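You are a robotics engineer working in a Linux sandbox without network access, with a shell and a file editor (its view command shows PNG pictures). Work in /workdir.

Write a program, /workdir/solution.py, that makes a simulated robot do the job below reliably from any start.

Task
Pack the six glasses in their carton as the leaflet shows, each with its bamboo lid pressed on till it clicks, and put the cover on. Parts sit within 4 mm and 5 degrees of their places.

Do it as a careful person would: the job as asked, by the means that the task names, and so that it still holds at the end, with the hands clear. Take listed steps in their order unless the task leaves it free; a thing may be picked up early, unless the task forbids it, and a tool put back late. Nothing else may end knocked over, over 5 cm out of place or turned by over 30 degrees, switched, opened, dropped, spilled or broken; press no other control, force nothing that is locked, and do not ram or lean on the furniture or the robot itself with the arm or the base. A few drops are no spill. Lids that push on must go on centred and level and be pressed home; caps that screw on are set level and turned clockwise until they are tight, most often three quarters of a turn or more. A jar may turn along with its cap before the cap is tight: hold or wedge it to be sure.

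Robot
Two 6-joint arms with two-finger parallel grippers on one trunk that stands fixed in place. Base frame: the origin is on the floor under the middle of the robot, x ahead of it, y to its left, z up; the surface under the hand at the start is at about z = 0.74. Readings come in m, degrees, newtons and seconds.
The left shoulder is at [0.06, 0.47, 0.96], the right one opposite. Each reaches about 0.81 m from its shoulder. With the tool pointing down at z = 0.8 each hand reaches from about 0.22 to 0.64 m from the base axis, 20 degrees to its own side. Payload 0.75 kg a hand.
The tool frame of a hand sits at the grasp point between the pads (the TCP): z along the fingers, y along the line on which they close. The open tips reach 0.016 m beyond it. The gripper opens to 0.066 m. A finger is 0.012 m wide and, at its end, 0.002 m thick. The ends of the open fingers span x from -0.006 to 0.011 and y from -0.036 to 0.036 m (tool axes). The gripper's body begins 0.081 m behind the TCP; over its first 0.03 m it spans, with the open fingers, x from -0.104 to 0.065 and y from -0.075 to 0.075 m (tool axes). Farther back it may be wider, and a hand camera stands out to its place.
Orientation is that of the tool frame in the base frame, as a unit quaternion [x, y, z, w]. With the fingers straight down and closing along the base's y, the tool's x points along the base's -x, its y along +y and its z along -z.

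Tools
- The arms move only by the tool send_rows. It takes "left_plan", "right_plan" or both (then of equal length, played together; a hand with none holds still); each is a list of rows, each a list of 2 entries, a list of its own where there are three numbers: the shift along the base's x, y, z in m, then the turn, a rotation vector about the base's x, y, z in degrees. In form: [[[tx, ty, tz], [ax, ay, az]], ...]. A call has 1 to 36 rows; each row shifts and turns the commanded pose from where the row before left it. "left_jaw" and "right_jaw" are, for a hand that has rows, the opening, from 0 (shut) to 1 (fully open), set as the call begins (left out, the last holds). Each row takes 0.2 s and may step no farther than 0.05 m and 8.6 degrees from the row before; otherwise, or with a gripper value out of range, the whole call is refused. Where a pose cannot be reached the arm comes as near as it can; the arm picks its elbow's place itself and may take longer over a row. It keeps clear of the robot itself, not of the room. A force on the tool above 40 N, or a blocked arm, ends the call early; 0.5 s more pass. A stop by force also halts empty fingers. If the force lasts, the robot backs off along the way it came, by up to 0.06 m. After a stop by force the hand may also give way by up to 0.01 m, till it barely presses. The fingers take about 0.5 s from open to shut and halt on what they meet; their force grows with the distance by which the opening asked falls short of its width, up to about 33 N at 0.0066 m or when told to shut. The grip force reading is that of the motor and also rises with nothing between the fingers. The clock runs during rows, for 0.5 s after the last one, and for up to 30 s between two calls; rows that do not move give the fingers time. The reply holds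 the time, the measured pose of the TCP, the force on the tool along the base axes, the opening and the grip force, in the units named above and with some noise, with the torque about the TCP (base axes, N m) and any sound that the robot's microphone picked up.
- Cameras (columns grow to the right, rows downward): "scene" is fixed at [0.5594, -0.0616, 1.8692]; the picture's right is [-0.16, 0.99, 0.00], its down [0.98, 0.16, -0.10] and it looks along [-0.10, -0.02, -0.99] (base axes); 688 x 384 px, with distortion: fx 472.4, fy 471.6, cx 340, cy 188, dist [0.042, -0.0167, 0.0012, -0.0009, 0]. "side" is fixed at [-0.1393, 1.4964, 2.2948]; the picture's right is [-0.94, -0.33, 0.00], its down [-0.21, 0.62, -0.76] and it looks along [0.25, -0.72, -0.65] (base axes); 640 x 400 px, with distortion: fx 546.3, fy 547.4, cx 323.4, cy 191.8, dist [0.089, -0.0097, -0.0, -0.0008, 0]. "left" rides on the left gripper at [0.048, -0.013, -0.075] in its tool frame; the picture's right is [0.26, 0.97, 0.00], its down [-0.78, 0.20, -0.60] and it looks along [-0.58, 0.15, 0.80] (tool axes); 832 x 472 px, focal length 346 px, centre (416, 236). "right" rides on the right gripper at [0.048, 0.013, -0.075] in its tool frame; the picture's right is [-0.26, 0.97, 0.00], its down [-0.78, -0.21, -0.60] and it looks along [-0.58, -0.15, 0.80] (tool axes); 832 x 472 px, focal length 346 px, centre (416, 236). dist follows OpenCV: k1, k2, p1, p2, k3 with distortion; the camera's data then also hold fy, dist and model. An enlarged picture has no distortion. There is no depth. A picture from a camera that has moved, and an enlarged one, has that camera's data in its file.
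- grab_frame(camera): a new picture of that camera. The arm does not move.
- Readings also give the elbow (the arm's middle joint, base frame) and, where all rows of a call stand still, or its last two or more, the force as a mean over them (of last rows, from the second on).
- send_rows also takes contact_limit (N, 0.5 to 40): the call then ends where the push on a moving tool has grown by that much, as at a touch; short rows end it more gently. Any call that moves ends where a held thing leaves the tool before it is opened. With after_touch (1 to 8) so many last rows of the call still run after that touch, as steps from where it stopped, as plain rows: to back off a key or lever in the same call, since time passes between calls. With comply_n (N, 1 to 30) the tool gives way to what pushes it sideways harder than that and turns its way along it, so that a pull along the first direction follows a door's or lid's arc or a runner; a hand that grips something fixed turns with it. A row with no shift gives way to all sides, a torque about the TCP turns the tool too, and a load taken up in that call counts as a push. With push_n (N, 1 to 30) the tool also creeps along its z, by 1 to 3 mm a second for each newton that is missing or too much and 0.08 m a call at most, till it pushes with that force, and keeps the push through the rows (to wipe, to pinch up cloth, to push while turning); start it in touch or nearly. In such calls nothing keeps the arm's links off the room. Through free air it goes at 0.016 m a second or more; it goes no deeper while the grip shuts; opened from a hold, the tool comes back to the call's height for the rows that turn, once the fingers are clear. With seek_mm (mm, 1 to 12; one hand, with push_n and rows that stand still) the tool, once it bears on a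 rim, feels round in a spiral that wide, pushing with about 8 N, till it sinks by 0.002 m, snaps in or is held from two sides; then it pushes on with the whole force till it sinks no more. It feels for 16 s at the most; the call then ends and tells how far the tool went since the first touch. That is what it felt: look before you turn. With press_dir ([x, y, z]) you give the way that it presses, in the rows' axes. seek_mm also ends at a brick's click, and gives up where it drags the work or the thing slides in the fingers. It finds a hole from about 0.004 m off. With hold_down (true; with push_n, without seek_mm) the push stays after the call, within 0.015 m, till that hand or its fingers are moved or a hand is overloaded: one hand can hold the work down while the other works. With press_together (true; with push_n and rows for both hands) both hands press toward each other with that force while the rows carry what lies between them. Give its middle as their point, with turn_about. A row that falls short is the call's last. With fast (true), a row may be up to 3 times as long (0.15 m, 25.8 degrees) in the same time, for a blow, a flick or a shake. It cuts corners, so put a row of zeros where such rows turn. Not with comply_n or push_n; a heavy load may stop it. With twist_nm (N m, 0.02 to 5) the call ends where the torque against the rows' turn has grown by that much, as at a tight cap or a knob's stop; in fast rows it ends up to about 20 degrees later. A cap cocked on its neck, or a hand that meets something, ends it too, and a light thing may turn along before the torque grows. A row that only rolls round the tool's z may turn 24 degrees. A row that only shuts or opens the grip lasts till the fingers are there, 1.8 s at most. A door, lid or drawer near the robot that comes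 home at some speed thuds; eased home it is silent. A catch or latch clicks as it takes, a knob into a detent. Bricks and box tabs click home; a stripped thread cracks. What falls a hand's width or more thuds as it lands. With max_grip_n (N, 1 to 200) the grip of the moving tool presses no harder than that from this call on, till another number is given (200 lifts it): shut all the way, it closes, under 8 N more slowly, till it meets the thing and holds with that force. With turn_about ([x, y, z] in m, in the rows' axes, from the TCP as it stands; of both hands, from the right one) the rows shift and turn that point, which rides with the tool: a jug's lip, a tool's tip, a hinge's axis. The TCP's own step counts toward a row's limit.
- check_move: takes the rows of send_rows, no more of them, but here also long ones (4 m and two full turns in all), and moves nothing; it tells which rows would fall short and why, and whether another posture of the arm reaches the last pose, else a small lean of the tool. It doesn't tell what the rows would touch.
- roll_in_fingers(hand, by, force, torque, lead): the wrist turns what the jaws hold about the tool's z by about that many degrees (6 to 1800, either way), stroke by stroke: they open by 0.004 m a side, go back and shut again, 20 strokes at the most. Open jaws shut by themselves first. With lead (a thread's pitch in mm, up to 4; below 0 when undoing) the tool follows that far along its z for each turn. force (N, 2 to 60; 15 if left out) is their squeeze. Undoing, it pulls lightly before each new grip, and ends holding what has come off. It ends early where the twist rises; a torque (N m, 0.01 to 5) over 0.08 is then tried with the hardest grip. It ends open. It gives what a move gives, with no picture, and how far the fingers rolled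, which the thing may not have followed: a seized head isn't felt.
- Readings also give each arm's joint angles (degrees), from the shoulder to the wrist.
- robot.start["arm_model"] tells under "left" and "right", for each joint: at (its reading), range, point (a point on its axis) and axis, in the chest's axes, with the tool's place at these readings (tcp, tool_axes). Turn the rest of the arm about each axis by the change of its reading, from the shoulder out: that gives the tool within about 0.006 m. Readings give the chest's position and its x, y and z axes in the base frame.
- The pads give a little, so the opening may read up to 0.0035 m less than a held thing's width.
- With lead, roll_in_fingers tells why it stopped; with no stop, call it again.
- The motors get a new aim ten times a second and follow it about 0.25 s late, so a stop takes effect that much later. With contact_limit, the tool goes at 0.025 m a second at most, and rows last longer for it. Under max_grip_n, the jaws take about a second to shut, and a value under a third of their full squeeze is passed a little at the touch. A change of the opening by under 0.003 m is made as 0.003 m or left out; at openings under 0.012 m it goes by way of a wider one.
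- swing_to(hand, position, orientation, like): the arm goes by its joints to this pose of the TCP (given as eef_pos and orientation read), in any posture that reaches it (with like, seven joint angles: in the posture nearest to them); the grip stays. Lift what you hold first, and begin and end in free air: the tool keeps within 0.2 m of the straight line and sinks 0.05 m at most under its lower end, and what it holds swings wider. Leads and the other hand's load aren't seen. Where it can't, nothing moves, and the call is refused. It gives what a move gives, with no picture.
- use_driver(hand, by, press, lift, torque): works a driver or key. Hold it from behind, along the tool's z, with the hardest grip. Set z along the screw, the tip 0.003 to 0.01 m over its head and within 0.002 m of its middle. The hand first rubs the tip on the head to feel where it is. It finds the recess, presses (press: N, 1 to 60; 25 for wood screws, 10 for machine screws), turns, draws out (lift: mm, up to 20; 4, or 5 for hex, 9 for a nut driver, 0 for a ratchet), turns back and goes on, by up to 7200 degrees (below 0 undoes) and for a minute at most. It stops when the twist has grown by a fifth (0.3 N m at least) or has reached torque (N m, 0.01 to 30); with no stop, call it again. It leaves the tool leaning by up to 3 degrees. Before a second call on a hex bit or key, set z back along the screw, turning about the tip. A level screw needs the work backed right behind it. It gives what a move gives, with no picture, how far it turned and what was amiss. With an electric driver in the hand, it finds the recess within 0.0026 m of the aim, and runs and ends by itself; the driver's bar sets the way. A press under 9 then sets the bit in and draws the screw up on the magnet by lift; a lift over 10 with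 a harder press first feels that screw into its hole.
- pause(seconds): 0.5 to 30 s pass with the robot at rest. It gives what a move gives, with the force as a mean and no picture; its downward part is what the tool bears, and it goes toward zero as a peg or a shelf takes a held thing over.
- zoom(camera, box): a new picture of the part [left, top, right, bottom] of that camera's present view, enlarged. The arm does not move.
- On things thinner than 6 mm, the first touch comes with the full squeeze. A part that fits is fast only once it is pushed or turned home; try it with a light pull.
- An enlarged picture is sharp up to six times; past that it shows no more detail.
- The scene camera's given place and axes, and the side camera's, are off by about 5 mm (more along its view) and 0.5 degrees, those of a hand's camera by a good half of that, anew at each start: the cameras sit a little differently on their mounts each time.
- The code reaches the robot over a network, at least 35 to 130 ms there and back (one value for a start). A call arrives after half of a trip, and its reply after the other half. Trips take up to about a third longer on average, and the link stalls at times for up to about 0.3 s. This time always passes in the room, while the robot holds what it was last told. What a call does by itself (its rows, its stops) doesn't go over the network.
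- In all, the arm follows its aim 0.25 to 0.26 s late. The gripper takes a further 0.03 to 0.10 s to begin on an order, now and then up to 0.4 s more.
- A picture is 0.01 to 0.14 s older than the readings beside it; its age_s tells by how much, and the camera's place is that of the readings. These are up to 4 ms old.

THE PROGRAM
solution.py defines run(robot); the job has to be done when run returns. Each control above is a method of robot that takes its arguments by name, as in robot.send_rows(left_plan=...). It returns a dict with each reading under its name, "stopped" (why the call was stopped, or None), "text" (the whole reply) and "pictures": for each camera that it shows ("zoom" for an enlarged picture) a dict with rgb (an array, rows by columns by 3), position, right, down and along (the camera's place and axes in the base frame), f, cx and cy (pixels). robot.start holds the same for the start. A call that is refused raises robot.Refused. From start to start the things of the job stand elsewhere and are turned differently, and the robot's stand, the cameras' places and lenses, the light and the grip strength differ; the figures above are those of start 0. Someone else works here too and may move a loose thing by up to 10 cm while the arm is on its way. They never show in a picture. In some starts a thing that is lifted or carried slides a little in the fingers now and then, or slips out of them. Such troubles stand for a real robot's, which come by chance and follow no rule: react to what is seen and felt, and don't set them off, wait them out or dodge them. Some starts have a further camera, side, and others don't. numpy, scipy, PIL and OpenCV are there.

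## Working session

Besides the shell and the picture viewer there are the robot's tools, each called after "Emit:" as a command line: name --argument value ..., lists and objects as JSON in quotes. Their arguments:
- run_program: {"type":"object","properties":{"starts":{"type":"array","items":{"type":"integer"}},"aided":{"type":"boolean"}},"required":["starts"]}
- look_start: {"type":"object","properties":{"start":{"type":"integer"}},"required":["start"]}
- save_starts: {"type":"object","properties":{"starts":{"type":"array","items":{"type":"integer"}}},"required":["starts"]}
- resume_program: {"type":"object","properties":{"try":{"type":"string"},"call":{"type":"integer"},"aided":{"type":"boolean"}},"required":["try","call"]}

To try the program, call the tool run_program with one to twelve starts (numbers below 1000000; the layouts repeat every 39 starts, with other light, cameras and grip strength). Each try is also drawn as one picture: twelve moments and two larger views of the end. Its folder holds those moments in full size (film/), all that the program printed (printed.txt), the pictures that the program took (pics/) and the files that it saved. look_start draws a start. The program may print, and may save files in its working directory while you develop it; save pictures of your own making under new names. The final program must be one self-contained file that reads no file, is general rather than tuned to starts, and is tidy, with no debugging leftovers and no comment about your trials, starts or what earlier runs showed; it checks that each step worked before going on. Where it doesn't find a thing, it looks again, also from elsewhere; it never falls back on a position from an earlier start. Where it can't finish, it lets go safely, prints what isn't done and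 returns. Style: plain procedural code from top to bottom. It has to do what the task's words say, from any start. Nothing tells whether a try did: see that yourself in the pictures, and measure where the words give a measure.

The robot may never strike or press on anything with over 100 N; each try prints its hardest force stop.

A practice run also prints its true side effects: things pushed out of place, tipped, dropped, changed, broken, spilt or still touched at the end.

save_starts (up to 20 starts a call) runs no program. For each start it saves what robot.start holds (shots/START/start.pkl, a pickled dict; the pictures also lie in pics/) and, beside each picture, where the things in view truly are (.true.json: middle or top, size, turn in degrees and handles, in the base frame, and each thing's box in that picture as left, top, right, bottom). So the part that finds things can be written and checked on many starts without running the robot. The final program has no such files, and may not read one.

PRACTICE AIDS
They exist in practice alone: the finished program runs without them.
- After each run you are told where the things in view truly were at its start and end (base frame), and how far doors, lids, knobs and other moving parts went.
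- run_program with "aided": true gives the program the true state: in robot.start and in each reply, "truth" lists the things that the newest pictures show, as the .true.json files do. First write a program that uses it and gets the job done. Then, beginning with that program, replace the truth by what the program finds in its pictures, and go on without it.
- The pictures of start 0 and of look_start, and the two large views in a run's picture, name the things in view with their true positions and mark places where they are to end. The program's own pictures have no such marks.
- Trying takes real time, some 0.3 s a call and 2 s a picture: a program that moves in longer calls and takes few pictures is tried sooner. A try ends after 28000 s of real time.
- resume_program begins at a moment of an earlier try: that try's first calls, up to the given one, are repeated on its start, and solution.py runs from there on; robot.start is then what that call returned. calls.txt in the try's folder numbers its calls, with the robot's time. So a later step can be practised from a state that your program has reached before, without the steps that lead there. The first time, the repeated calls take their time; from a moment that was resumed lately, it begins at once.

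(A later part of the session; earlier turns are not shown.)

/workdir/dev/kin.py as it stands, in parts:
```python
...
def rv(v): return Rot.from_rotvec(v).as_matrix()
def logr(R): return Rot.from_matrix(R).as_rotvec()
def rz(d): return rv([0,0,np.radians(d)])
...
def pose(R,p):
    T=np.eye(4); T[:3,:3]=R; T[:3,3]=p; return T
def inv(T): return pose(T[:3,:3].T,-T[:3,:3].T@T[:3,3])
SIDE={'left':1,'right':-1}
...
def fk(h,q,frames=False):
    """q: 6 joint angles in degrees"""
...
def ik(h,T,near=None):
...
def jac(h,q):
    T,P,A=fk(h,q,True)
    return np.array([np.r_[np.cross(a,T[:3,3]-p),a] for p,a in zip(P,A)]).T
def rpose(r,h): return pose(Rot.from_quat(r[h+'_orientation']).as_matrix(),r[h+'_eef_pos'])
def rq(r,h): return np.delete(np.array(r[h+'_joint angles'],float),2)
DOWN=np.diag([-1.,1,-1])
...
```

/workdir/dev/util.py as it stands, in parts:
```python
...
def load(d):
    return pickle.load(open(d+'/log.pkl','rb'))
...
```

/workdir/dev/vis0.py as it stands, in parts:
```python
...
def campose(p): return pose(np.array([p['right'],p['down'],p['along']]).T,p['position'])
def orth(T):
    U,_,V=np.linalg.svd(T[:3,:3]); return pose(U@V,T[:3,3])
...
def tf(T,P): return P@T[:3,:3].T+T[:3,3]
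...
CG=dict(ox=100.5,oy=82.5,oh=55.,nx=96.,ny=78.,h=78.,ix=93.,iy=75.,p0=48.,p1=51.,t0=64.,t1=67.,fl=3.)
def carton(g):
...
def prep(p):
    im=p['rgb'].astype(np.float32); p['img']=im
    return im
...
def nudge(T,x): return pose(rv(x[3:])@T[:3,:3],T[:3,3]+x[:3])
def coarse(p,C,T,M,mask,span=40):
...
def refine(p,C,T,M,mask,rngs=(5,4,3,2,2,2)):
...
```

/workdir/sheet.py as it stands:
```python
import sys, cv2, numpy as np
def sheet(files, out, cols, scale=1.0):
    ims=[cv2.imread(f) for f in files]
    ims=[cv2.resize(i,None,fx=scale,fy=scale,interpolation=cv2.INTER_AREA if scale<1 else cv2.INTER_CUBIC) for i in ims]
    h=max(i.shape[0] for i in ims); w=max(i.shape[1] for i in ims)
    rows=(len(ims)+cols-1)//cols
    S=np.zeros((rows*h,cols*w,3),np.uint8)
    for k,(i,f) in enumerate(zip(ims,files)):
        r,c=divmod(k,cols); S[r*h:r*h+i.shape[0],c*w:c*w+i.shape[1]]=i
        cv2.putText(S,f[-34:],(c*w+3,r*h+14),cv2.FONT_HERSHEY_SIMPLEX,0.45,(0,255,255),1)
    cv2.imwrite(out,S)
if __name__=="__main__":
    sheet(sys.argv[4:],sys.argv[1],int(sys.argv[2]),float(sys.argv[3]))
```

Emit:
run_program --starts '[20,7,30]' --aided true

```text
start 20: the program ran to its end; ended at 293 s after 302 calls; force stops 0; side effects: none; picture: runs/010_start20/film.png
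truly, at the start (base frame, m): six-cell carton middle [0.392, -0.068, 0.779], turned 84.0 degrees; small can glass middle [0.483, 0.32, 0.801], turned 90.0 degrees; small can glass middle [0.483, 0.225, 0.801], turned 130.0 degrees; small can glass middle [0.483, 0.13, 0.801], turned 170.0 degrees; small can glass middle [0.569, 0.32, 0.801], turned -150.0 degrees; small can glass middle [0.569, 0.225, 0.801], turned -110.0 degrees; small can glass middle [0.709, 0.217, 0.796], turned -104.0 degrees; long divider middle [0.385, -0.335, 0.785], turned -90.0 degrees; short divider middle [0.347, -0.335, 0.785], turned -90.0 degrees; short divider middle [0.309, -0.335, 0.785], turned -90.0 degrees; straw box middle [0.51, -0.482, 0.795], turned 0.0 degrees; brush tube middle [0.35, -0.475, 0.801], turned 90.0 degrees; carton cover middle [0.51, -0.33, 0.796], turned -90.0 degrees; small bamboo lid middle [0.397, 0.32, 0.753], turned 90.0 degrees; small bamboo lid middle [0.397, 0.225, 0.753], turned 145.0 degrees; small bamboo lid middle [0.397, 0.13, 0.753], turned -160.0 degrees
truly, at the end (base frame, m): six-cell carton middle [0.392, -0.068, 0.779], turned 84.0 degrees; small can glass middle [0.483, 0.32, 0.801], turned 90.0 degrees; small can glass middle [0.483, 0.225, 0.801], turned 130.0 degrees; small can glass middle [0.483, 0.13, 0.801], turned 170.0 degrees; small can glass middle [0.569, 0.32, 0.801], turned -150.0 degrees; small can glass middle [0.569, 0.225, 0.801], turned -110.0 degrees; small can glass middle [0.709, 0.217, 0.796], turned -104.0 degrees; long divider middle [0.385, -0.335, 0.785], turned -90.0 degrees; short divider middle [0.347, -0.335, 0.785], turned -90.0 degrees; short divider middle [0.309, -0.335, 0.785], turned -90.0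 degrees; straw box middle [0.51, -0.482, 0.795], turned 0.0 degrees; brush tube middle [0.35, -0.475, 0.801], turned 90.0 degrees; carton cover middle [0.51, -0.33, 0.796], turned -90.0 degrees; small bamboo lid middle [0.397, 0.32, 0.753], turned 90.0 degrees; small bamboo lid middle [0.397, 0.225, 0.753], turned 145.0 degrees; small bamboo lid middle [0.397, 0.13, 0.753], turned -160.0 degrees
right [48.71314616 15.29613601 87.57263365  0.19157465 71.13405758 -1.78700373]
left [56.94244498 40.6048208  45.95273097  0.14425402 87.4441809  -1.37768652]

start 7: the program ran to its end; ended at 265 s after 302 calls; force stops 0; side effects: none; picture: runs/010_start7/film.png
truly, at the start (base frame, m): six-cell carton middle [0.411, -0.017, 0.779], turned -103.0 degrees; small can glass middle [0.463, 0.389, 0.801], turned 91.0 degrees; small can glass middle [0.464, 0.294, 0.801], turned 131.0 degrees; small can glass middle [0.466, 0.199, 0.801], turned 171.0 degrees; small can glass middle [0.549, 0.39, 0.801], turned -149.0 degrees; small can glass middle [0.671, 0.327, 0.796], turned -150.0 degrees; small can glass middle [0.552, 0.201, 0.801], turned -69.0 degrees; long divider middle [0.387, -0.287, 0.785], turned -90.0 degrees; short divider middle [0.349, -0.287, 0.785], turned -90.0 degrees; short divider middle [0.311, -0.287, 0.785], turned -90.0 degrees; straw box middle [0.512, -0.434, 0.795], turned 0.0 degrees; brush tube middle [0.352, -0.427, 0.801], turned 90.0 degrees; carton cover middle [0.512, -0.283, 0.796], turned -90.0 degrees; small bamboo lid middle [0.377, 0.388, 0.753], turned 91.0 degrees; small bamboo lid middle [0.378, 0.293, 0.753], turned 146.0 degrees; small bamboo lid middle [0.38, 0.198, 0.753], turned -159.0 degrees
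truly, at the end (base frame, m): six-cell carton middle [0.411, -0.017, 0.779], turned -103.0 degrees; small can glass middle [0.463, 0.389, 0.801], turned 91.0 degrees; small can glass middle [0.464, 0.294, 0.801], turned 131.0 degrees; small can glass middle [0.466, 0.199, 0.801], turned 171.0 degrees; small can glass middle [0.549, 0.39, 0.801], turned -149.0 degrees; small can glass middle [0.671, 0.327, 0.796], turned -150.0 degrees; small can glass middle [0.552, 0.201, 0.801], turned -69.0 degrees; long divider middle [0.387, -0.287, 0.785], turned -90.0 degrees; short divider middle [0.349, -0.287, 0.785], turned -90.0 degrees; short divider middle [0.311, -0.287, 0.785], turned -90.0 degrees; straw box middle [0.512, -0.434, 0.795], turned 0.0 degrees; brush tube middle [0.352, -0.427, 0.801], turned 90.0 degrees; carton cover middle [0.512, -0.283, 0.796], turned -90.0 degrees; small bamboo lid middle [0.377, 0.388, 0.753], turned 91.0 degrees; small bamboo lid middle [0.378, 0.293, 0.753], turned 146.0 degrees; small bamboo lid middle [0.38, 0.198, 0.753], turned -159.0 degrees
right [50.68203458 25.56313116 71.71664367  0.16625656 76.72245344 -1.57791487]
left [52.75295778 31.74363615 61.47188226  0.15514764 80.78646244 -1.48208879]

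start 30: the program ran to its end; ended at 282 s after 302 calls; force stops 0; side effects: none; picture: runs/010_start30/film.png
truly, at the start (base frame, m): six-cell carton middle [0.383, -0.035, 0.779], turned -156.0 degrees; small can glass middle [0.482, 0.368, 0.801], turned 89.0 degrees; small can glass middle [0.481, 0.273, 0.801], turned 129.0 degrees; small can glass middle [0.48, 0.178, 0.801], turned 169.0 degrees; small can glass middle [0.568, 0.367, 0.801], turned -151.0 degrees; small can glass middle [0.722, 0.261, 0.796], turned -104.0 degrees; small can glass middle [0.571, 0.15, 0.801], turned 22.0 degrees; long divider middle [0.385, -0.335, 0.785], turned -90.0 degrees; short divider middle [0.347, -0.335, 0.785], turned -90.0 degrees; short divider middle [0.309, -0.335, 0.785], turned -90.0 degrees; straw box middle [0.51, -0.482, 0.795], turned 0.0 degrees; brush tube middle [0.35, -0.475, 0.801], turned 90.0 degrees; carton cover middle [0.51, -0.33, 0.796], turned -90.0 degrees; small bamboo lid middle [0.396, 0.369, 0.753], turned 89.0 degrees; small bamboo lid middle [0.395, 0.274, 0.753], turned 144.0 degrees; small bamboo lid middle [0.386, 0.191, 0.753], turned 95.0 degrees
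truly, at the end (base frame, m): six-cell carton middle [0.383, -0.035, 0.779], turned -156.0 degrees; small can glass middle [0.482, 0.368, 0.801], turned 89.0 degrees; small can glass middle [0.481, 0.273, 0.801], turned 129.0 degrees; small can glass middle [0.48, 0.178, 0.801], turned 169.0 degrees; small can glass middle [0.568, 0.367, 0.801], turned -151.0 degrees; small can glass middle [0.722, 0.261, 0.796], turned -104.0 degrees; small can glass middle [0.571, 0.15, 0.801], turned 22.0 degrees; long divider middle [0.385, -0.335, 0.785], turned -90.0 degrees; short divider middle [0.347, -0.335, 0.785], turned -90.0 degrees; short divider middle [0.309, -0.335, 0.785], turned -90.0 degrees; straw box middle [0.51, -0.482, 0.795], turned 0.0 degrees; brush tube middle [0.35, -0.475, 0.801], turned 90.0 degrees; carton cover middle [0.51, -0.33, 0.796], turned -90.0 degrees; small bamboo lid middle [0.396, 0.369, 0.753], turned 89.0 degrees; small bamboo lid middle [0.395, 0.274, 0.753], turned 144.0 degrees; small bamboo lid middle [0.386, 0.191, 0.753], turned 95.0 degrees
right [51.7492711  19.20418607 81.71769102  0.18088183 73.08068939 -1.6993569 ]
left [55.92914226 31.53802667 61.82059764  0.15546989 80.64336367 -1.48495475]
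```

```bash
cd /workdir && cat > dev/a5.py <<'E'
from vis0 import *
import sys
d=sys.argv[1]
st,L=load(d)
c=[t for t in st['truth'] if 'six' in t['name']][0]
T=pose(rz(c['yaw']),[*c['centre'][:2],0.74]); M=carton(CG)
masks={}
for h in SIDE:
    ims=np.array([e[3]['rgb'].max(2) for e in L if e[0]=='pic' and e[2]==h and e[1][0]=='rand'])
    masks[h]=cv2.dilate((np.percentile(ims,70,axis=0)<50).astype(np.uint8),np.ones((9,9)))>0
out=[]; E={}
for e in L:
    if e[0]=='move': cmd=e[2]; continue
    _,tag,h,p,r,_=e; prep(p); C0=orth(campose(p))
    if h in E and tag[0]=='sweep': C=C0@E[h]; C,m,Hh=refine(p,C,T,M,masks[h],(4,3,3,2,2,2))
    else: m=None
    if m is None or len(m[0])<0.8*m[4] or np.median(np.abs(m[5]))>0.25:
        C=coarse(p,C0@E.get(h,np.eye(4)),T,M,masks[h],30); C,m,Hh=refine(p,C,T,M,masks[h])
    good=len(m[0])>0.7*m[4] and np.median(np.abs(m[5]))<0.25
    if good: E[h]=inv(C0)@C
    out.append(dict(tag=tag,h=h,C0=C0,C=C,cmd=cmd[h],q=rq(r,h),r=r,good=good,n=len(m[0]),nv=m[4],res=np.median(np.abs(m[5]))))
pickle.dump((T,out),open(d+'/a5.pkl','wb'))
print(d,sum(o['good'] for o in out),len(out))
E
cd dev; (python3 a5.py ../runs/010_start20 & python3 a5.py ../runs/010_start7; wait; python3 a5.py ../runs/010_start30); cat > a6.py <<'E'
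from vis0 import *
T,out=pickle.load(open('../runs/010_start20/a5.pkl','rb'))
Rm=np.array([[-0.2566,0.9665,0],[-0.7757,-0.2060,-0.5966],[-0.5766,-0.1531,0.8026]]).T
ref=None
for o in out:
    if o['tag'][0]!='sweep': continue
    if ref is None: ref=o
    qc=ik('right',o['cmd']); 
    # true joint change from the camera pose change
    Mt=inv(fk('right',ref['q']))@ref['C0']
    qt=ik('right',o['C']@inv(Mt)); qr=ik('right',o['C0']@inv(Mt))
    print(o['tag'][1:],o['good'],'read-cmd',np.round(qr-qc,2),'true-read',np.round(qt-qr,2))
E
python3 a6.py
```

```text
../runs/010_start7 133 144
../runs/010_start20 137 144
../runs/010_start30 139 144
(0, 3) True read-cmd [-0.41 -0.1  -0.07  0.91  0.77 -0.61] true-read [ 0.63 -0.04 -0.18 -0.92  0.19  1.24]
(0, 2.6) True read-cmd [-0.28 -0.09 -0.13  0.89  0.81 -0.68] true-read [ 0.61 -0.05 -0.12 -0.9   0.12  1.2 ]
(0, 2.2) True read-cmd [-0.28 -0.09 -0.09  0.92  0.75 -0.68] true-read [ 0.67 -0.1  -0.03 -0.99  0.03  1.26]
(0, 1.8) True read-cmd [-0.21 -0.08 -0.13  0.89  0.79 -0.66] true-read [ 0.68 -0.11  0.05 -1.01 -0.07  1.29]
(0, 1.4) True read-cmd [-0.26 -0.06 -0.14  0.91  0.76 -0.67] true-read [ 0.74 -0.21  0.21 -1.09 -0.21  1.34]
(0, 0) True read-cmd [-0.24 -0.05 -0.18  0.91  0.8  -0.65] true-read [ 0.77  0.08 -0.29 -1.12  0.27  1.43]
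(0, -3) True read-cmd [-0.38 -0.01 -0.24  0.95  0.8  -0.67] true-read [ 0.54  0.14 -0.45 -0.83  0.49  1.12]
(0, -2.6) True read-cmd [-0.54  0.   -0.22  0.93  0.76 -0.54] true-read [ 0.66 -0.   -0.2  -0.97  0.27  1.27]
(0, -2.2) True read-cmd [-0.58  0.03 -0.24  0.94  0.79 -0.55] true-read [ 0.69 -0.07 -0.07 -1.04  0.14  1.3 ]
(0, -1.8) True read-cmd [-0.54 -0.02 -0.18  0.92  0.79 -0.55] true-read [ 0.67  0.04 -0.22 -0.96  0.24  1.26]
(0, -1.4) True read-cmd [-0.54  0.03 -0.2   0.93  0.75 -0.58] true-read [ 0.73 -0.08 -0.05 -1.07  0.12  1.35]
(0, 0) True read-cmd [-0.47 -0.02 -0.11  0.92  0.74 -0.58] true-read [ 0.81  0.03 -0.23 -1.14  0.19  1.47]
(0, 3) True read-cmd [-0.35  0.01 -0.17  0.88  0.79 -0.53] true-read [ 0.64 -0.06 -0.07 -0.92  0.06  1.22]
(0, 0) True read-cmd [-0.36  0.03 -0.16  0.91  0.74 -0.56] true-read [ 0.77  0.06 -0.3  -1.12  0.31  1.45]
(1, 3) True read-cmd [-0.36 -0.16 -0.19  0.91  0.5  -0.52] true-read [ 0.77 -0.03 -0.13 -1.11  0.14  1.41]
(1, 2.6) True read-cmd [-0.35  0.24 -0.21  0.9   0.6  -0.53] true-read [ 0.75 -0.   -0.16 -1.09  0.16  1.4 ]
(1, 2.2) True read-cmd [-0.36  0.65 -0.22  0.9   0.66 -0.53] true-read [ 0.76  0.   -0.19 -1.08  0.19  1.4 ]
(1, 1.8) True read-cmd [-0.35  1.04 -0.24  0.9   0.65 -0.53] true-read [ 0.73 -0.   -0.19 -1.06  0.22  1.37]
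(1, 1.4) True read-cmd [-0.36  1.22 -0.23  0.89  0.55 -0.55] true-read [ 0.79  0.03 -0.19 -1.12  0.19  1.47]
(1, 0) True read-cmd [-0.37  1.29 -0.19  0.92  0.52 -0.57] true-read [ 0.8   0.02 -0.21 -1.15  0.21  1.47]
(1, -3) True read-cmd [-0.33  1.33 -0.18  0.9   0.49 -0.54] true-read [ 0.74  0.11 -0.38 -1.11  0.37  1.42]
(1, -2.6) True read-cmd [-0.33  0.89 -0.17  0.9   0.63 -0.53] true-read [ 0.74  0.12 -0.38 -1.12  0.36  1.42]
(1, -2.2) True read-cmd [-0.34  0.49 -0.18  0.9   0.5  -0.54] true-read [ 0.73  0.12 -0.41 -1.09  0.39  1.41]
(1, -1.8) True read-cmd [-0.34  0.08 -0.17  0.9   0.49 -0.54] true-read [ 0.73  0.1  -0.37 -1.1   0.35  1.41]
(1, -1.4) True read-cmd [-0.34 -0.19 -0.18  0.9   0.52 -0.54] true-read [ 0.75  0.1  -0.35 -1.11  0.33  1.41]
(1, 0) True read-cmd [-0.38 -0.56 -0.04  0.89  0.4  -0.57] true-read [ 0.82  0.05 -0.24 -1.16  0.21  1.49]
(1, 3) True read-cmd [-0.4  -0.35 -0.04  0.89  0.57 -0.57] true-read [ 0.8   0.05 -0.29 -1.08  0.27  1.45]
(1, 0) True read-cmd [-0.38  1.16 -0.11  0.91  0.64 -0.58] true-read [ 0.81  0.03 -0.22 -1.15  0.24  1.5 ]
(2, 3) True read-cmd [-0.36  1.08 -0.31  0.89  0.38 -0.54] true-read [ 0.73 -0.04 -0.09 -1.07  0.1   1.37]
(2, 2.6) True read-cmd [-0.37  1.04  0.1   0.89  0.39 -0.55] true-read [ 0.74 -0.03 -0.1  -1.07  0.11  1.37]
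(2, 2.2) True read-cmd [-0.38  1.08  0.31  0.9   0.57 -0.57] true-read [ 0.76 -0.09 -0.01 -1.07  0.05  1.4 ]
(2, 1.8) True read-cmd [-0.39  1.02  0.38  0.89  0.52 -0.58] true-read [ 0.77 -0.07 -0.04 -1.08  0.07  1.42]
(2, 1.4) True read-cmd [-0.37  0.96  0.14  0.88  0.64 -0.55] true-read [ 0.77 -0.04 -0.07 -1.11  0.06  1.41]
(2, 0) True read-cmd [-0.37  1.01  0.03  0.9   0.66 -0.56] true-read [ 0.79 -0.01 -0.19 -1.13  0.22  1.44]
(2, -3) True read-cmd [-0.36  0.98  0.18  0.88  0.62 -0.59] true-read [ 0.68 -0.16  0.11 -1.02 -0.05  1.31]
(2, -2.6) True read-cmd [-0.36  0.95 -0.23  0.88  0.61 -0.58] true-read [ 0.69 -0.2   0.18 -1.04 -0.13  1.31]
(2, -2.2) True read-cmd [-0.36  0.92 -0.46  0.88  0.5  -0.59] true-read [ 0.69 -0.17  0.14 -1.03 -0.1   1.31]
(2, -1.8) True read-cmd [-0.36  0.86 -0.49  0.89  0.59 -0.57] true-read [ 0.68 -0.1   0.03 -1.01 -0.03  1.27]
(2, -1.4) True read-cmd [-0.37  0.89 -0.2   0.88  0.34 -0.57] true-read [ 0.72 -0.24  0.23 -1.05 -0.19  1.32]
(2, 0) True read-cmd [-0.35  0.85 -0.29  0.89  0.37 -0.53] true-read [ 0.78  0.   -0.15 -1.15  0.15  1.43]
(2, 3) True read-cmd [-0.35  0.85 -0.62  0.87  0.57 -0.51] true-read [ 0.75 -0.12  0.06 -1.08 -0.03  1.35]
(2, 0) True read-cmd [-0.37  0.84  0.57  0.89  0.39 -0.56] true-read [ 0.81 -0.03 -0.12 -1.16  0.17  1.48]
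(3, 3) True read-cmd [-0.38  0.81  0.5   0.7   0.33 -0.56] true-read [ 0.8  -0.05 -0.07 -1.12  0.08  1.45]
(3, 2.6) True read-cmd [-0.39  0.79  0.07  1.09  0.57 -0.57] true-read [ 0.78 -0.1  -0.   -1.08 -0.01  1.39]
(3, 2.2) True read-cmd [-0.35  0.71  0.12  1.12  0.52 -0.54] true-read [ 0.76 -0.02 -0.09 -1.12  0.04  1.41]
(3, 1.8) True read-cmd [-0.36  0.75  0.04  1.11  0.49 -0.54] true-read [ 0.76 -0.05 -0.07 -1.1   0.06  1.41]
(3, 1.4) True read-cmd [-0.37  0.72  0.06  1.09  0.43 -0.55] true-read [ 0.79  0.01 -0.16 -1.12  0.15  1.44]
(3, 0) True read-cmd [-0.36  0.7  -0.06  1.1   0.74 -0.55] true-read [ 0.79  0.04 -0.22 -1.15  0.22  1.48]
(3, -3) True read-cmd [-0.37  0.72 -0.1   0.99  0.66 -0.49] true-read [ 0.8  -0.08 -0.03 -1.14  0.08  1.46]
(3, -2.6) True read-cmd [-0.36  0.67 -0.05  0.99  0.42 -0.53] true-read [ 0.77 -0.   -0.15 -1.12  0.18  1.43]
(3, -2.2) True read-cmd [-0.36  0.67 -0.04  0.59  0.4  -0.53] true-read [ 0.77 -0.02 -0.14 -1.11  0.18  1.42]
(3, -1.8) True read-cmd [-0.36  0.65 -0.05  0.56  0.46 -0.55] true-read [ 0.79 -0.03 -0.12 -1.14  0.16  1.44]
(3, -1.4) True read-cmd [-0.33  0.63 -0.06  0.51  0.56 -0.53] true-read [ 0.75  0.   -0.18 -1.12  0.21  1.41]
(3, 0) True read-cmd [-0.37  0.66 -0.12  0.7   0.48 -0.5 ] true-read [ 0.8  -0.01 -0.2  -1.15  0.24  1.48]
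(3, 3) True read-cmd [-0.38  0.61 -0.12  0.77  0.54 -0.5 ] true-read [ 0.76 -0.12  0.07 -1.06 -0.07  1.36]
(3, 0) True read-cmd [-0.35  0.58 -0.1   1.09  0.61 -0.47] true-read [ 0.76  0.08 -0.31 -1.1   0.27  1.43]
(4, 3) True read-cmd [-0.33  0.57 -0.12  1.08  0.49 -0.46] true-read [ 0.73 -0.   -0.15 -1.07  0.15  1.37]
(4, 2.6) True read-cmd [-0.37  0.56 -0.15  1.07  0.67 -0.5 ] true-read [ 0.77  0.   -0.16 -1.08  0.14  1.42]
(4, 2.2) True read-cmd [-0.35  0.59 -0.2   1.07  0.82 -0.46] true-read [ 0.77 -0.01 -0.14 -1.1   0.17  1.42]
(4, 1.8) True read-cmd [-0.38  0.54 -0.15  1.09  0.92 -0.48] true-read [ 0.75  0.06 -0.26 -1.07  0.25  1.36]
(4, 1.4) True read-cmd [-0.36  0.55 -0.23  1.07  1.16 -0.49] true-read [ 0.79  0.   -0.13 -1.12  0.13  1.46]
(4, 0) True read-cmd [-0.39  0.55 -0.2   1.08  1.07 -0.51] true-read [ 0.8   0.04 -0.25 -1.12  0.24  1.46]
(4, -3) True read-cmd [-0.36  0.54 -0.24  1.08  1.23 -0.54] true-read [ 0.69 -0.19  0.21 -1.04 -0.21  1.3 ]
(4, -2.6) True read-cmd [-0.38  0.55 -0.19  1.08  0.49 -0.55] true-read [ 0.69 -0.27  0.32 -1.02 -0.3   1.26]
(4, -2.2) True read-cmd [-0.38  0.51 -0.11  1.09  0.35 -0.57] true-read [ 0.73 -0.18  0.17 -1.09 -0.18  1.34]
(4, -1.8) True read-cmd [-0.38  0.6  -0.25  1.08  0.21 -0.55] true-read [ 0.72 -0.21  0.18 -1.06 -0.07  1.33]
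(4, -1.4) True read-cmd [-0.36  0.52 -0.12  1.09  0.16 -0.54] true-read [ 0.74 -0.11  0.02 -1.12  0.    1.39]
(4, 0) True read-cmd [-0.38  0.51 -0.1   1.11  0.29 -0.55] true-read [ 0.76  0.   -0.2  -1.14  0.23  1.42]
(4, 3) True read-cmd [-0.4   0.46 -0.06  1.09  0.14 -0.57] true-read [ 0.77  0.02 -0.2  -1.09  0.18  1.42]
(4, 0) True read-cmd [-0.42  0.49 -0.11  1.09  0.87 -0.62] true-read [ 0.81  0.02 -0.22 -1.14  0.25  1.49]
(5, 3) True read-cmd [-0.4   0.47 -0.12  0.97  0.5  -1.02] true-read [ 0.78 -0.02 -0.13 -1.1   0.14  1.42]
(5, 2.6) True read-cmd [-0.39  0.46 -0.12  0.96  0.51 -0.53] true-read [ 0.77 -0.   -0.16 -1.1   0.16  1.41]
(5, 2.2) True read-cmd [-0.37  0.47 -0.13  0.96  0.49 -0.49] true-read [ 0.73 -0.01 -0.16 -1.09  0.19  1.38]
(5, 1.8) True read-cmd [-0.43  0.44 -0.09  0.96  0.48 -0.54] true-read [ 0.79  0.02 -0.21 -1.09  0.2   1.44]
(5, 1.4) True read-cmd [-0.38  0.43 -0.14  0.97  0.55 -0.45] true-read [ 0.75  0.04 -0.19 -1.1   0.17  1.41]
(5, 0) True read-cmd [-0.42  0.43 -0.08  0.97  0.48 -0.62] true-read [ 0.8   0.01 -0.21 -1.13  0.22  1.46]
(5, -3) True read-cmd [-0.4   0.42 -0.08  0.88  0.46 -0.41] true-read [ 0.78  0.02 -0.23 -1.14  0.26  1.45]
(5, -2.6) True read-cmd [-0.4   0.42 -0.1   0.88  0.46 -0.82] true-read [ 0.79 -0.02 -0.15 -1.14  0.19  1.45]
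(5, -2.2) True read-cmd [-0.38  0.4  -0.09  0.86  0.45 -0.84] true-read [ 0.78  0.01 -0.19 -1.14  0.22  1.45]
(5, -1.8) True read-cmd [-0.39  0.39 -0.06  0.87  0.41 -0.84] true-read [ 0.79  0.01 -0.21 -1.15  0.24  1.46]
(5, -1.4) True read-cmd [-0.38  0.37 -0.11  0.86  0.49 -0.85] true-read [ 0.77  0.05 -0.21 -1.13  0.22  1.45]
(5, 0) True read-cmd [-0.4   0.38 -0.07  0.82  0.45 -0.79] true-read [ 0.81  0.03 -0.22 -1.16  0.21  1.48]
(5, 3) True read-cmd [-0.4   0.37 -0.06  0.84  0.39 -0.9 ] true-read [ 0.78  0.02 -0.19 -1.11  0.19  1.43]
(5, 0) True read-cmd [-0.37  0.36 -0.07  0.91  0.4  -0.27] true-read [ 0.77  0.02 -0.18 -1.12  0.21  1.42]
```

```bash
cd /workdir/dev; cat > a7.py <<'E'
from vis0 import *
from scipy.optimize import least_squares
def mount(h):
    s=SIDE[h]
    return orth(pose(np.array([[0.2566*s,0.9665,0],[-0.7757,0.2060*s,-0.5966],[-0.5766,0.1531*s,0.8026]]).T,[0.048,-0.013*s,-0.075]))
def grav(h,q):
    T,P,A=fk(h,q,True)
    ms=[(0.8,0.5*(P[1]+P[2])),(0.9,0.5*(P[2]+P[3])),(0.8,tf(T,np.array([-0.01,0,-0.11])))]
    return np.array([sum(np.cross(c-P[j],[0,0,-9.81*m])@A[j] for m,c in ms[(0,0,1,2,2,2)[j]:]) for j in range(6)])
for s in (20,7,30):
  T,out=pickle.load(open(f'../runs/010_start{s}/a5.pkl','rb'))
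  for h in SIDE:
    O=[o for o in out if o['h']==h and o['tag'][0]=='rand' and o['good']]
    Q=[ik(h,o['C0']@inv(mount(h))) for o in O]; Gq=[grav(h,q) for q in Q]
    def res(v,mode):
        r=[]
        Tc=nudge(T,np.r_[v[12:14],0,0,0,v[14]])
        for o,q,g in zip(O,Q,Gq):
            dq=v[:6].copy()
            if mode>=1: dq+=v[15:21]*g
            if mode>=2: dq+=v[21:27]*np.tanh(g/0.05)
            C=fk(h,q+dq)@mount(h)@pose(rv(v[9:12]),v[6:9])
            A=C@inv(o['C'])@T
            r+= [*(1e3*(tf(A,np.array([0,0,0.06]))-tf(Tc,np.array([0,0,0.06])))),*(np.degrees(logr(A[:3,:3]@Tc[:3,:3].T))*4)]
        pr=np.r_[v[:6]/3,v[6:9]/0.004,v[9:12]/0.006,v[12:14]/0.0004,v[14]/0.005,v[15:21]/1,v[21:27]/1]*0.5
        return np.r_[r,pr]
    for mode in (0,1,2):
        f=least_squares(res,np.zeros(27),args=(mode,),loss='soft_l1',x_scale=np.r_[[1]*6,[.001]*3,[.01]*3,.001,.001,.01,[1]*12]); r=f.fun[:-27].reshape(-1,6)/[1,1,1,4,4,4]; v=f.x
        print(s,h,len(O),mode,'rms',np.round(1.48*np.median(np.abs(r),0),2),'dq',np.round(v[:6],2),'m',np.round(v[6:9]*1e3,1),np.round(np.degrees(v[9:12]),2),'k',np.round(v[15:21],2),'b',np.round(v[21:],2))
E
python3 a7.py
```

```text
20 left 23 0 rms [0.25 0.27 0.35 0.11 0.07 0.04] dq [ 0.58  0.7  -0.72 -2.06  1.57 -1.78] m [-2.8 -0.5 -1.3] [ 0.24 -0.12 -0.04] k [0. 0. 0. 0. 0. 0.] b [0. 0. 0. 0. 0. 0.]
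20 left 23 1 rms [0.23 0.32 0.19 0.13 0.07 0.04] dq [ 0.59  1.28 -1.77 -2.06  1.65 -1.78] m [-2.8 -0.2 -1.4] [ 0.23 -0.12 -0.04] k [ 0.   -0.05  0.22 -0.01 -0.02  0.  ] b [0. 0. 0. 0. 0. 0.]
20 left 23 2 rms [0.25 0.35 0.21 0.13 0.07 0.04] dq [ 0.59  1.15 -1.62 -2.06  1.66 -1.78] m [-2.8 -0.3 -1.4] [ 0.25 -0.11 -0.04] k [ 0.   -0.05  0.23  0.05 -0.02  0.  ] b [ 0.    0.13 -0.17 -0.03 -0.03  0.05]
20 right 30 0 rms [0.15 0.34 0.45 0.13 0.11 0.03] dq [ 0.65 -0.01 -0.17 -1.08 -0.08  1.18] m [ 0.3  0.3 -0.3] [0.35 0.01 0.03] k [0. 0. 0. 0. 0. 0.] b [0. 0. 0. 0. 0. 0.]
20 right 30 1 rms [0.18 0.27 0.47 0.13 0.11 0.03] dq [ 0.64 -0.22 -0.2  -1.07  0.03  1.19] m [ 0.4 -0.3  0.5] [0.27 0.03 0.04] k [0.   0.01 0.02 0.68 0.28 0.01] b [0. 0. 0. 0. 0. 0.]
20 right 30 2 rms [0.15 0.18 0.52 0.12 0.1  0.04] dq [ 0.63 -0.17 -0.   -1.06  0.06  1.16] m [ 0.4 -0.3  0.6] [0.28 0.03 0.04] k [-0.    0.01 -0.04  0.84 -0.36  0.01] b [ 0.   -0.02 -0.   -0.03  0.09  0.16]
7 left 21 0 rms [0.38 0.38 0.66 0.16 0.2  0.06] dq [-0.65 -0.83  0.43  3.12 -1.36  1.44] m [ 1.8 -0.6 -9.9] [0.21 0.06 0.01] k [0. 0. 0. 0. 0. 0.] b [0. 0. 0. 0. 0. 0.]
7 left 21 1 rms [0.37 0.35 0.38 0.25 0.19 0.06] dq [-0.78 -1.8  -0.51  3.13 -1.35  1.39] m [ 1.9 -1.4 -9.1] [ 0.14  0.02 -0.02] k [-0.    0.06  0.41  0.6  -0.85  0.04] b [0. 0. 0. 0. 0. 0.]
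7 left 21 2 rms [0.29 0.31 0.41 0.21 0.18 0.06] dq [-0.8  -1.68 -0.16  3.13 -1.15  1.32] m [ 2.  -1.9 -8.9] [ 0.19  0.01 -0.03] k [ 0.    0.06  0.32  0.76 -0.21  0.02] b [-0.   -0.18 -0.02 -0.06 -0.27  0.51]
7 right 28 0 rms [0.25 0.22 0.27 0.07 0.09 0.05] dq [-0.01  0.01  0.3  -0.8   0.3  -3.52] m [ 2.2 -0.2 -1.3] [ 0.11 -0.31 -0.3 ] k [0. 0. 0. 0. 0. 0.] b [0. 0. 0. 0. 0. 0.]
7 right 28 1 rms [0.28 0.25 0.35 0.08 0.07 0.04] dq [ 0.    0.29  0.08 -0.82  0.29 -3.5 ] m [ 2.1 -0.  -1.6] [ 0.15 -0.3  -0.29] k [-0.   -0.02  0.02 -0.33  0.14  0.04] b [0. 0. 0. 0. 0. 0.]
7 right 28 2 rms [0.29 0.26 0.33 0.08 0.08 0.05] dq [ 0.    0.24 -0.1  -0.82  0.32 -3.51] m [ 2.1 -0.1 -1.5] [ 0.14 -0.3  -0.29] k [ 0.   -0.02  0.07 -0.31  0.28  0.02] b [ 0.    0.03 -0.01 -0.   -0.03  0.41]
30 left 26 0 rms [0.18 0.19 0.26 0.1  0.12 0.03] dq [-0.36 -0.33  0.39  1.86 -0.99  0.6 ] m [ 0.   3.1 -2. ] [ 0.05 -0.15 -0.12] k [0. 0. 0. 0. 0. 0.] b [0. 0. 0. 0. 0. 0.]
30 left 26 1 rms [0.18 0.29 0.17 0.11 0.13 0.04] dq [-0.37 -0.72  0.64  1.85 -1.    0.56] m [ 0.2  2.8 -1.7] [ 0.03 -0.17 -0.14] k [-0.    0.03 -0.03  0.15  0.3   0.05] b [0. 0. 0. 0. 0. 0.]
30 left 26 2 rms [0.21 0.29 0.18 0.12 0.12 0.04] dq [-0.38 -0.67  0.59  1.85 -0.97  0.56] m [ 0.2  2.7 -1.6] [ 0.04 -0.17 -0.14] k [ 0.    0.03 -0.04  0.22  0.37  0.03] b [ 0.   -0.07  0.06 -0.02 -0.02  0.61]
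30 right 29 0 rms [0.4  0.39 0.33 0.09 0.05 0.05] dq [-0.1   0.29 -0.09 -0.08  0.66 -0.16] m [ 1.6 -0.4 -0.5] [0.09 0.04 0.01] k [0. 0. 0. 0. 0. 0.] b [0. 0. 0. 0. 0. 0.]
30 right 29 1 rms [0.41 0.41 0.38 0.09 0.06 0.05] dq [-0.1   0.49 -0.28 -0.08  0.65 -0.18] m [ 1.6 -0.2 -0.7] [0.1  0.04 0.02] k [ 0.   -0.02  0.04 -0.04 -0.24 -0.03] b [0. 0. 0. 0. 0. 0.]
30 right 29 2 rms [0.42 0.46 0.38 0.09 0.06 0.05] dq [-0.09  0.45 -0.29 -0.07  0.64 -0.18] m [ 1.6 -0.2 -0.8] [0.12 0.04 0.01] k [-0.   -0.02  0.05  0.24 -0.28 -0.01] b [-0.    0.05 -0.03 -0.07 -0.01 -0.24]
```

```bash
cd /workdir/dev; cat > a8.py <<'E'
from vis0 import *
from scipy.optimize import least_squares
for s in (20,7,30):
  st,L=load(f'../runs/010_start{s}')
  for h in SIDE:
    M=[e for e in L if e[0]=='move']
    seen=[];D=[]
    for i,e in enumerate(L[:-1]):
        if e[0]=='move' and L[i+1][0]=='pic' and L[i+1][2]==h: D.append((e[2][h],e[3]))
    tau=np.array([jac(h,rq(r,h)).T@np.r_[r[h+'_contact_force'],r[h+'_moment']] for c,r in D])
    Q=np.array([ik(h,rpose(r,h)) for c,r in D])
    T0=rpose(st,h)
    def dq(v):
        return np.array([ik(h,pose(c[:3,:3]@T0[:3,:3].T@rv(v[3:6])@T0[:3,:3],c[:3,3]+v[:3])) for c,r in D])-Q
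    def res(v):
        return ((dq(v)+np.degrees(tau/v[6:12])-np.r_[0,v[12:14],0,v[14],0])).ravel()
    f=least_squares(res,np.r_[np.zeros(6),43,265,227,10,37,10,0,0,0],x_scale=np.r_[[1e-3]*3,[.01]*3,10,50,50,3,5,3,1,1,1]); v=f.x
    e=dq(v)
    print(s,h,'off',np.round(v[:3]*1e3,1),np.round(np.degrees(v[3:6]),2),'DOWN-start',np.round(np.degrees(logr(DOWN@T0[:3,:3].T)),2),'kp',np.round(v[6:12]),'c',np.round(v[12:],2),'res',np.round(f.fun.reshape(-1,6).std(0),2))
    print('    lo',np.round(np.percentile(e,8,axis=0),2),'hi',np.round(np.percentile(e,92,axis=0),2),'F0',st[h+'_contact_force'],st[h+'_moment'])
E
python3 a8.py; cd ..; python3 sheet.py v/a.png 7 0.41 shots/{0..38}/pics/000_scene.png
```

```text
20 left off [-1.   1.5  7.4] [-1.03 -0.14 -0.01] DOWN-start [-0.8  -0.34  0.11] kp [4.9500e+02 1.8361e+09 2.5800e+02 1.0378e+08 4.7734e+08 9.6821e+07] c [-1.13 -0.34  0.27] res [0.13 0.76 0.39 0.2  0.29 0.27]
    lo [-0.23 -2.2  -1.11 -0.18 -0.08 -0.32] hi [ 0.17 -0.23  0.18  0.36  0.64  0.43] F0 [0.2, -0.1, 0.0] [0.0, 0.02, -0.01]
20 right off [-1.9 -2.   6.2] [ 0.84 -0.49 -0.12] DOWN-start [ 0.69 -0.34 -0.34] kp [510. 202. 437. 366. 623. 103.] c [-1.36  0.3  -0.29] res [0.08 0.47 0.24 0.16 0.23 0.19]
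    lo [-0.09 -2.06 -0.13 -0.21 -0.61 -0.21] hi [ 0.17 -0.71  0.55  0.25  0.01  0.33] F0 [0.1, 0.2, -1.0] [0.0, -0.01, -0.02]
7 left off [ 0.3 -0.6  0.1] [-0.79 -0.48 -0.07] DOWN-start [-0.57 -0.46  0.  ] kp [3.7543e+04 3.7776e+09 2.2700e+02 9.5000e+01 9.3840e+08 8.1134e+07] c [-0.55 -0.08 -0.65] res [0.12 0.73 0.34 0.21 0.29 0.29]
    lo [-0.16 -1.65 -0.76 -0.26 -1.02 -0.42] hi [ 0.13  0.26  0.48  0.39 -0.26  0.4 ] F0 [-0.1, 0.0, 0.9] [0.03, -0.01, 0.0]
7 right off [-0.4 -0.3  4.5] [ 0.94 -0.47 -0.02] DOWN-start [ 0.69 -0.46 -0.23] kp [8.1000e+02 3.5959e+08 2.5800e+02 4.2100e+02 1.1224e+08 3.0686e+07] c [-1.03 -0.21 -0.33] res [0.1  0.57 0.26 0.16 0.23 0.24]
    lo [-0.16 -1.8  -0.69 -0.17 -0.66 -0.34] hi [ 0.11 -0.16  0.33  0.23 -0.04  0.28] F0 [0.2, 0.3, 0.3] [0.02, 0.02, -0.03]
30 left off [ 0.9 -0.2  4.3] [-0.66 -0.82  0.02] DOWN-start [-0.57 -0.8   0.23] kp [8.8400e+02 5.7197e+09 2.4800e+02 8.3593e+07 8.9139e+08 8.4000e+01] c [-0.73 -0.29 -0.23] res [0.09 0.67 0.27 0.2  0.24 0.26]
    lo [-0.17 -1.71 -0.97 -0.15 -0.56 -0.32] hi [ 0.08 -0.11  0.17  0.42  0.15  0.37] F0 [0.2, -0.4, 0.2] [-0.01, 0.01, -0.02]
30 right off [ 0.4 -0.3  6.8] [ 0.8  -0.64 -0.04] DOWN-start [ 0.57 -0.57 -0.23] kp [    899.     749.     417. 9590412.    1281.      83.] c [-1.08 -0.37 -0.06] res [0.08 0.5  0.21 0.17 0.18 0.17]
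    lo [-0.14 -1.85 -0.67 -0.19 -0.31 -0.22] hi [ 0.08 -0.41  0.01  0.3   0.22  0.24] F0 [-0.3, -0.3, -0.3] [0.02, 0.03, 0.01]
```

View /workdir/v/a.png

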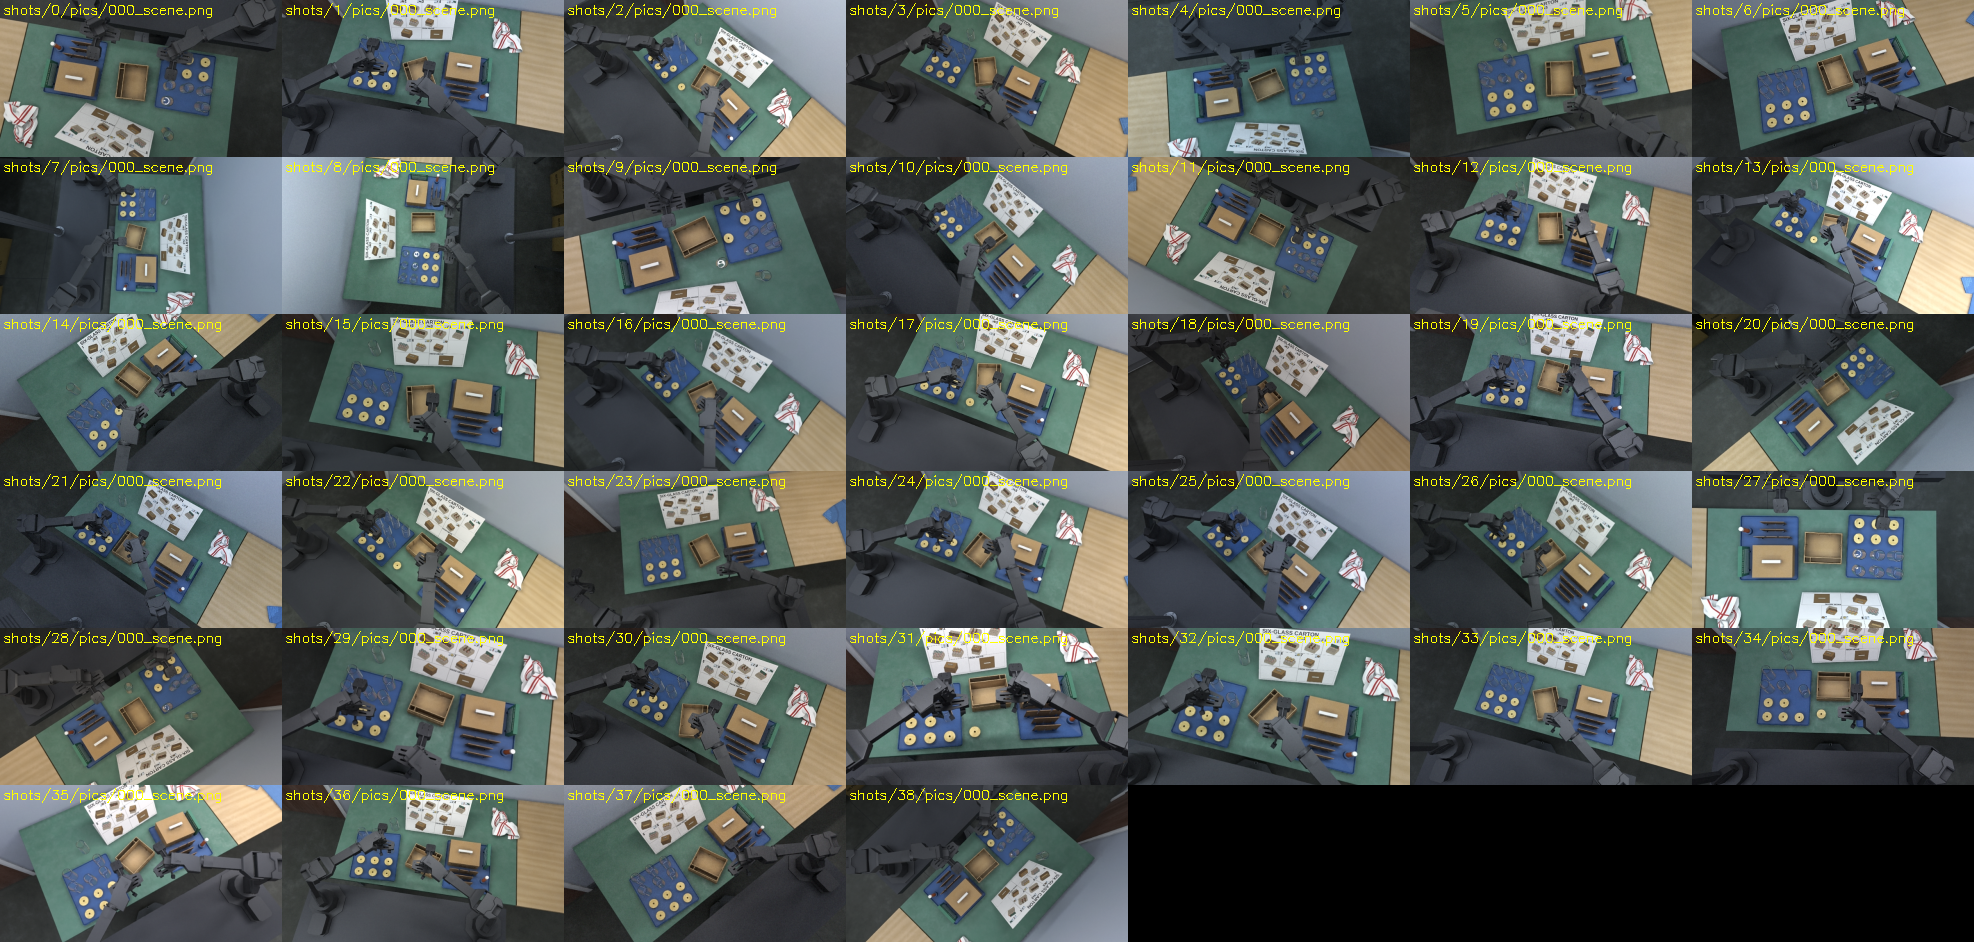

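```bash
cd /workdir && python3 - <<'E'
import sys; sys.path.insert(0,'dev')
from util import *
st,L=load('runs/009_start28')
P=[e for e in L if e[0]=='pic']
for i,e in enumerate(P): print(i,e[1],e[2],round(e[3]['f']),e[4]['left_width'],e[4]['right_width'],end=' | ')
def g(i): return (255*(P[i][3]['rgb'][:,:,::-1]/255.)**0.6).astype(np.uint8)
own=[i for i,e in enumerate(P) if 'own' in str(e[1])]
ims=[g(i) for i in (1,4,8,10,own[0],own[-1])]
cv2.imwrite('v/a.png',np.vstack([np.hstack(ims[k:k+2]) for k in (0,2,4)]))
E
```

```text
0 grip left 346 0.066 0.066 | 1 grip side 1764 0.066 0.066 | 2 grip left 346 0.066 0.066 | 3 grip left 346 0.066 0.066 | 4 grip side 1764 0.066 0.066 | 5 grip left 346 0.066 0.066 | 6 grip left 346 0.066 0.066 | 7 grip left 346 0.066 0.033 | 8 grip side 1764 0.066 0.033 | 9 grip left 346 0.066 0.033 | 10 grip side 1764 0.066 0.033 | 11 grip left 346 0.066 0.0 | 12 grip side 1764 0.066 0.0 | 13 grip left 346 0.066 0.0 | 14 grip side 1764 0.066 0.0 | 15 own left 346 0.066 0.0 | 16 own left 346 0.053 0.0 | 17 own left 346 0.0399 0.0 | 18 own left 346 0.026 0.0 | 19 own left 346 0.0129 0.0 | 20 own left 346 0.0 0.0 | 21 own right 346 0.0 0.0658 | 22 own right 346 0.0 0.0529 | 23 own right 346 0.0 0.0398 | 24 own right 346 0.0 0.0269 | 25 own right 346 0.0 0.0128 | 26 own right 346 0.0 0.0 | Traceback (most recent call last):
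  File "<stdin>", line 9, in <module>
    return _nx.concatenate(arrs, 0, dtype=dtype, casting=casting)
           ~~~~~~~~~~~~~~~^^^^^^^^^^^^^^^^^^^^^^^^^^^^^^^^^^^^^^^
ValueError: all the input array dimensions except for the concatenation axis must match exactly, but along dimension 1, the array at index 0 has size 1280 and the array at index 2 has size 1664
```

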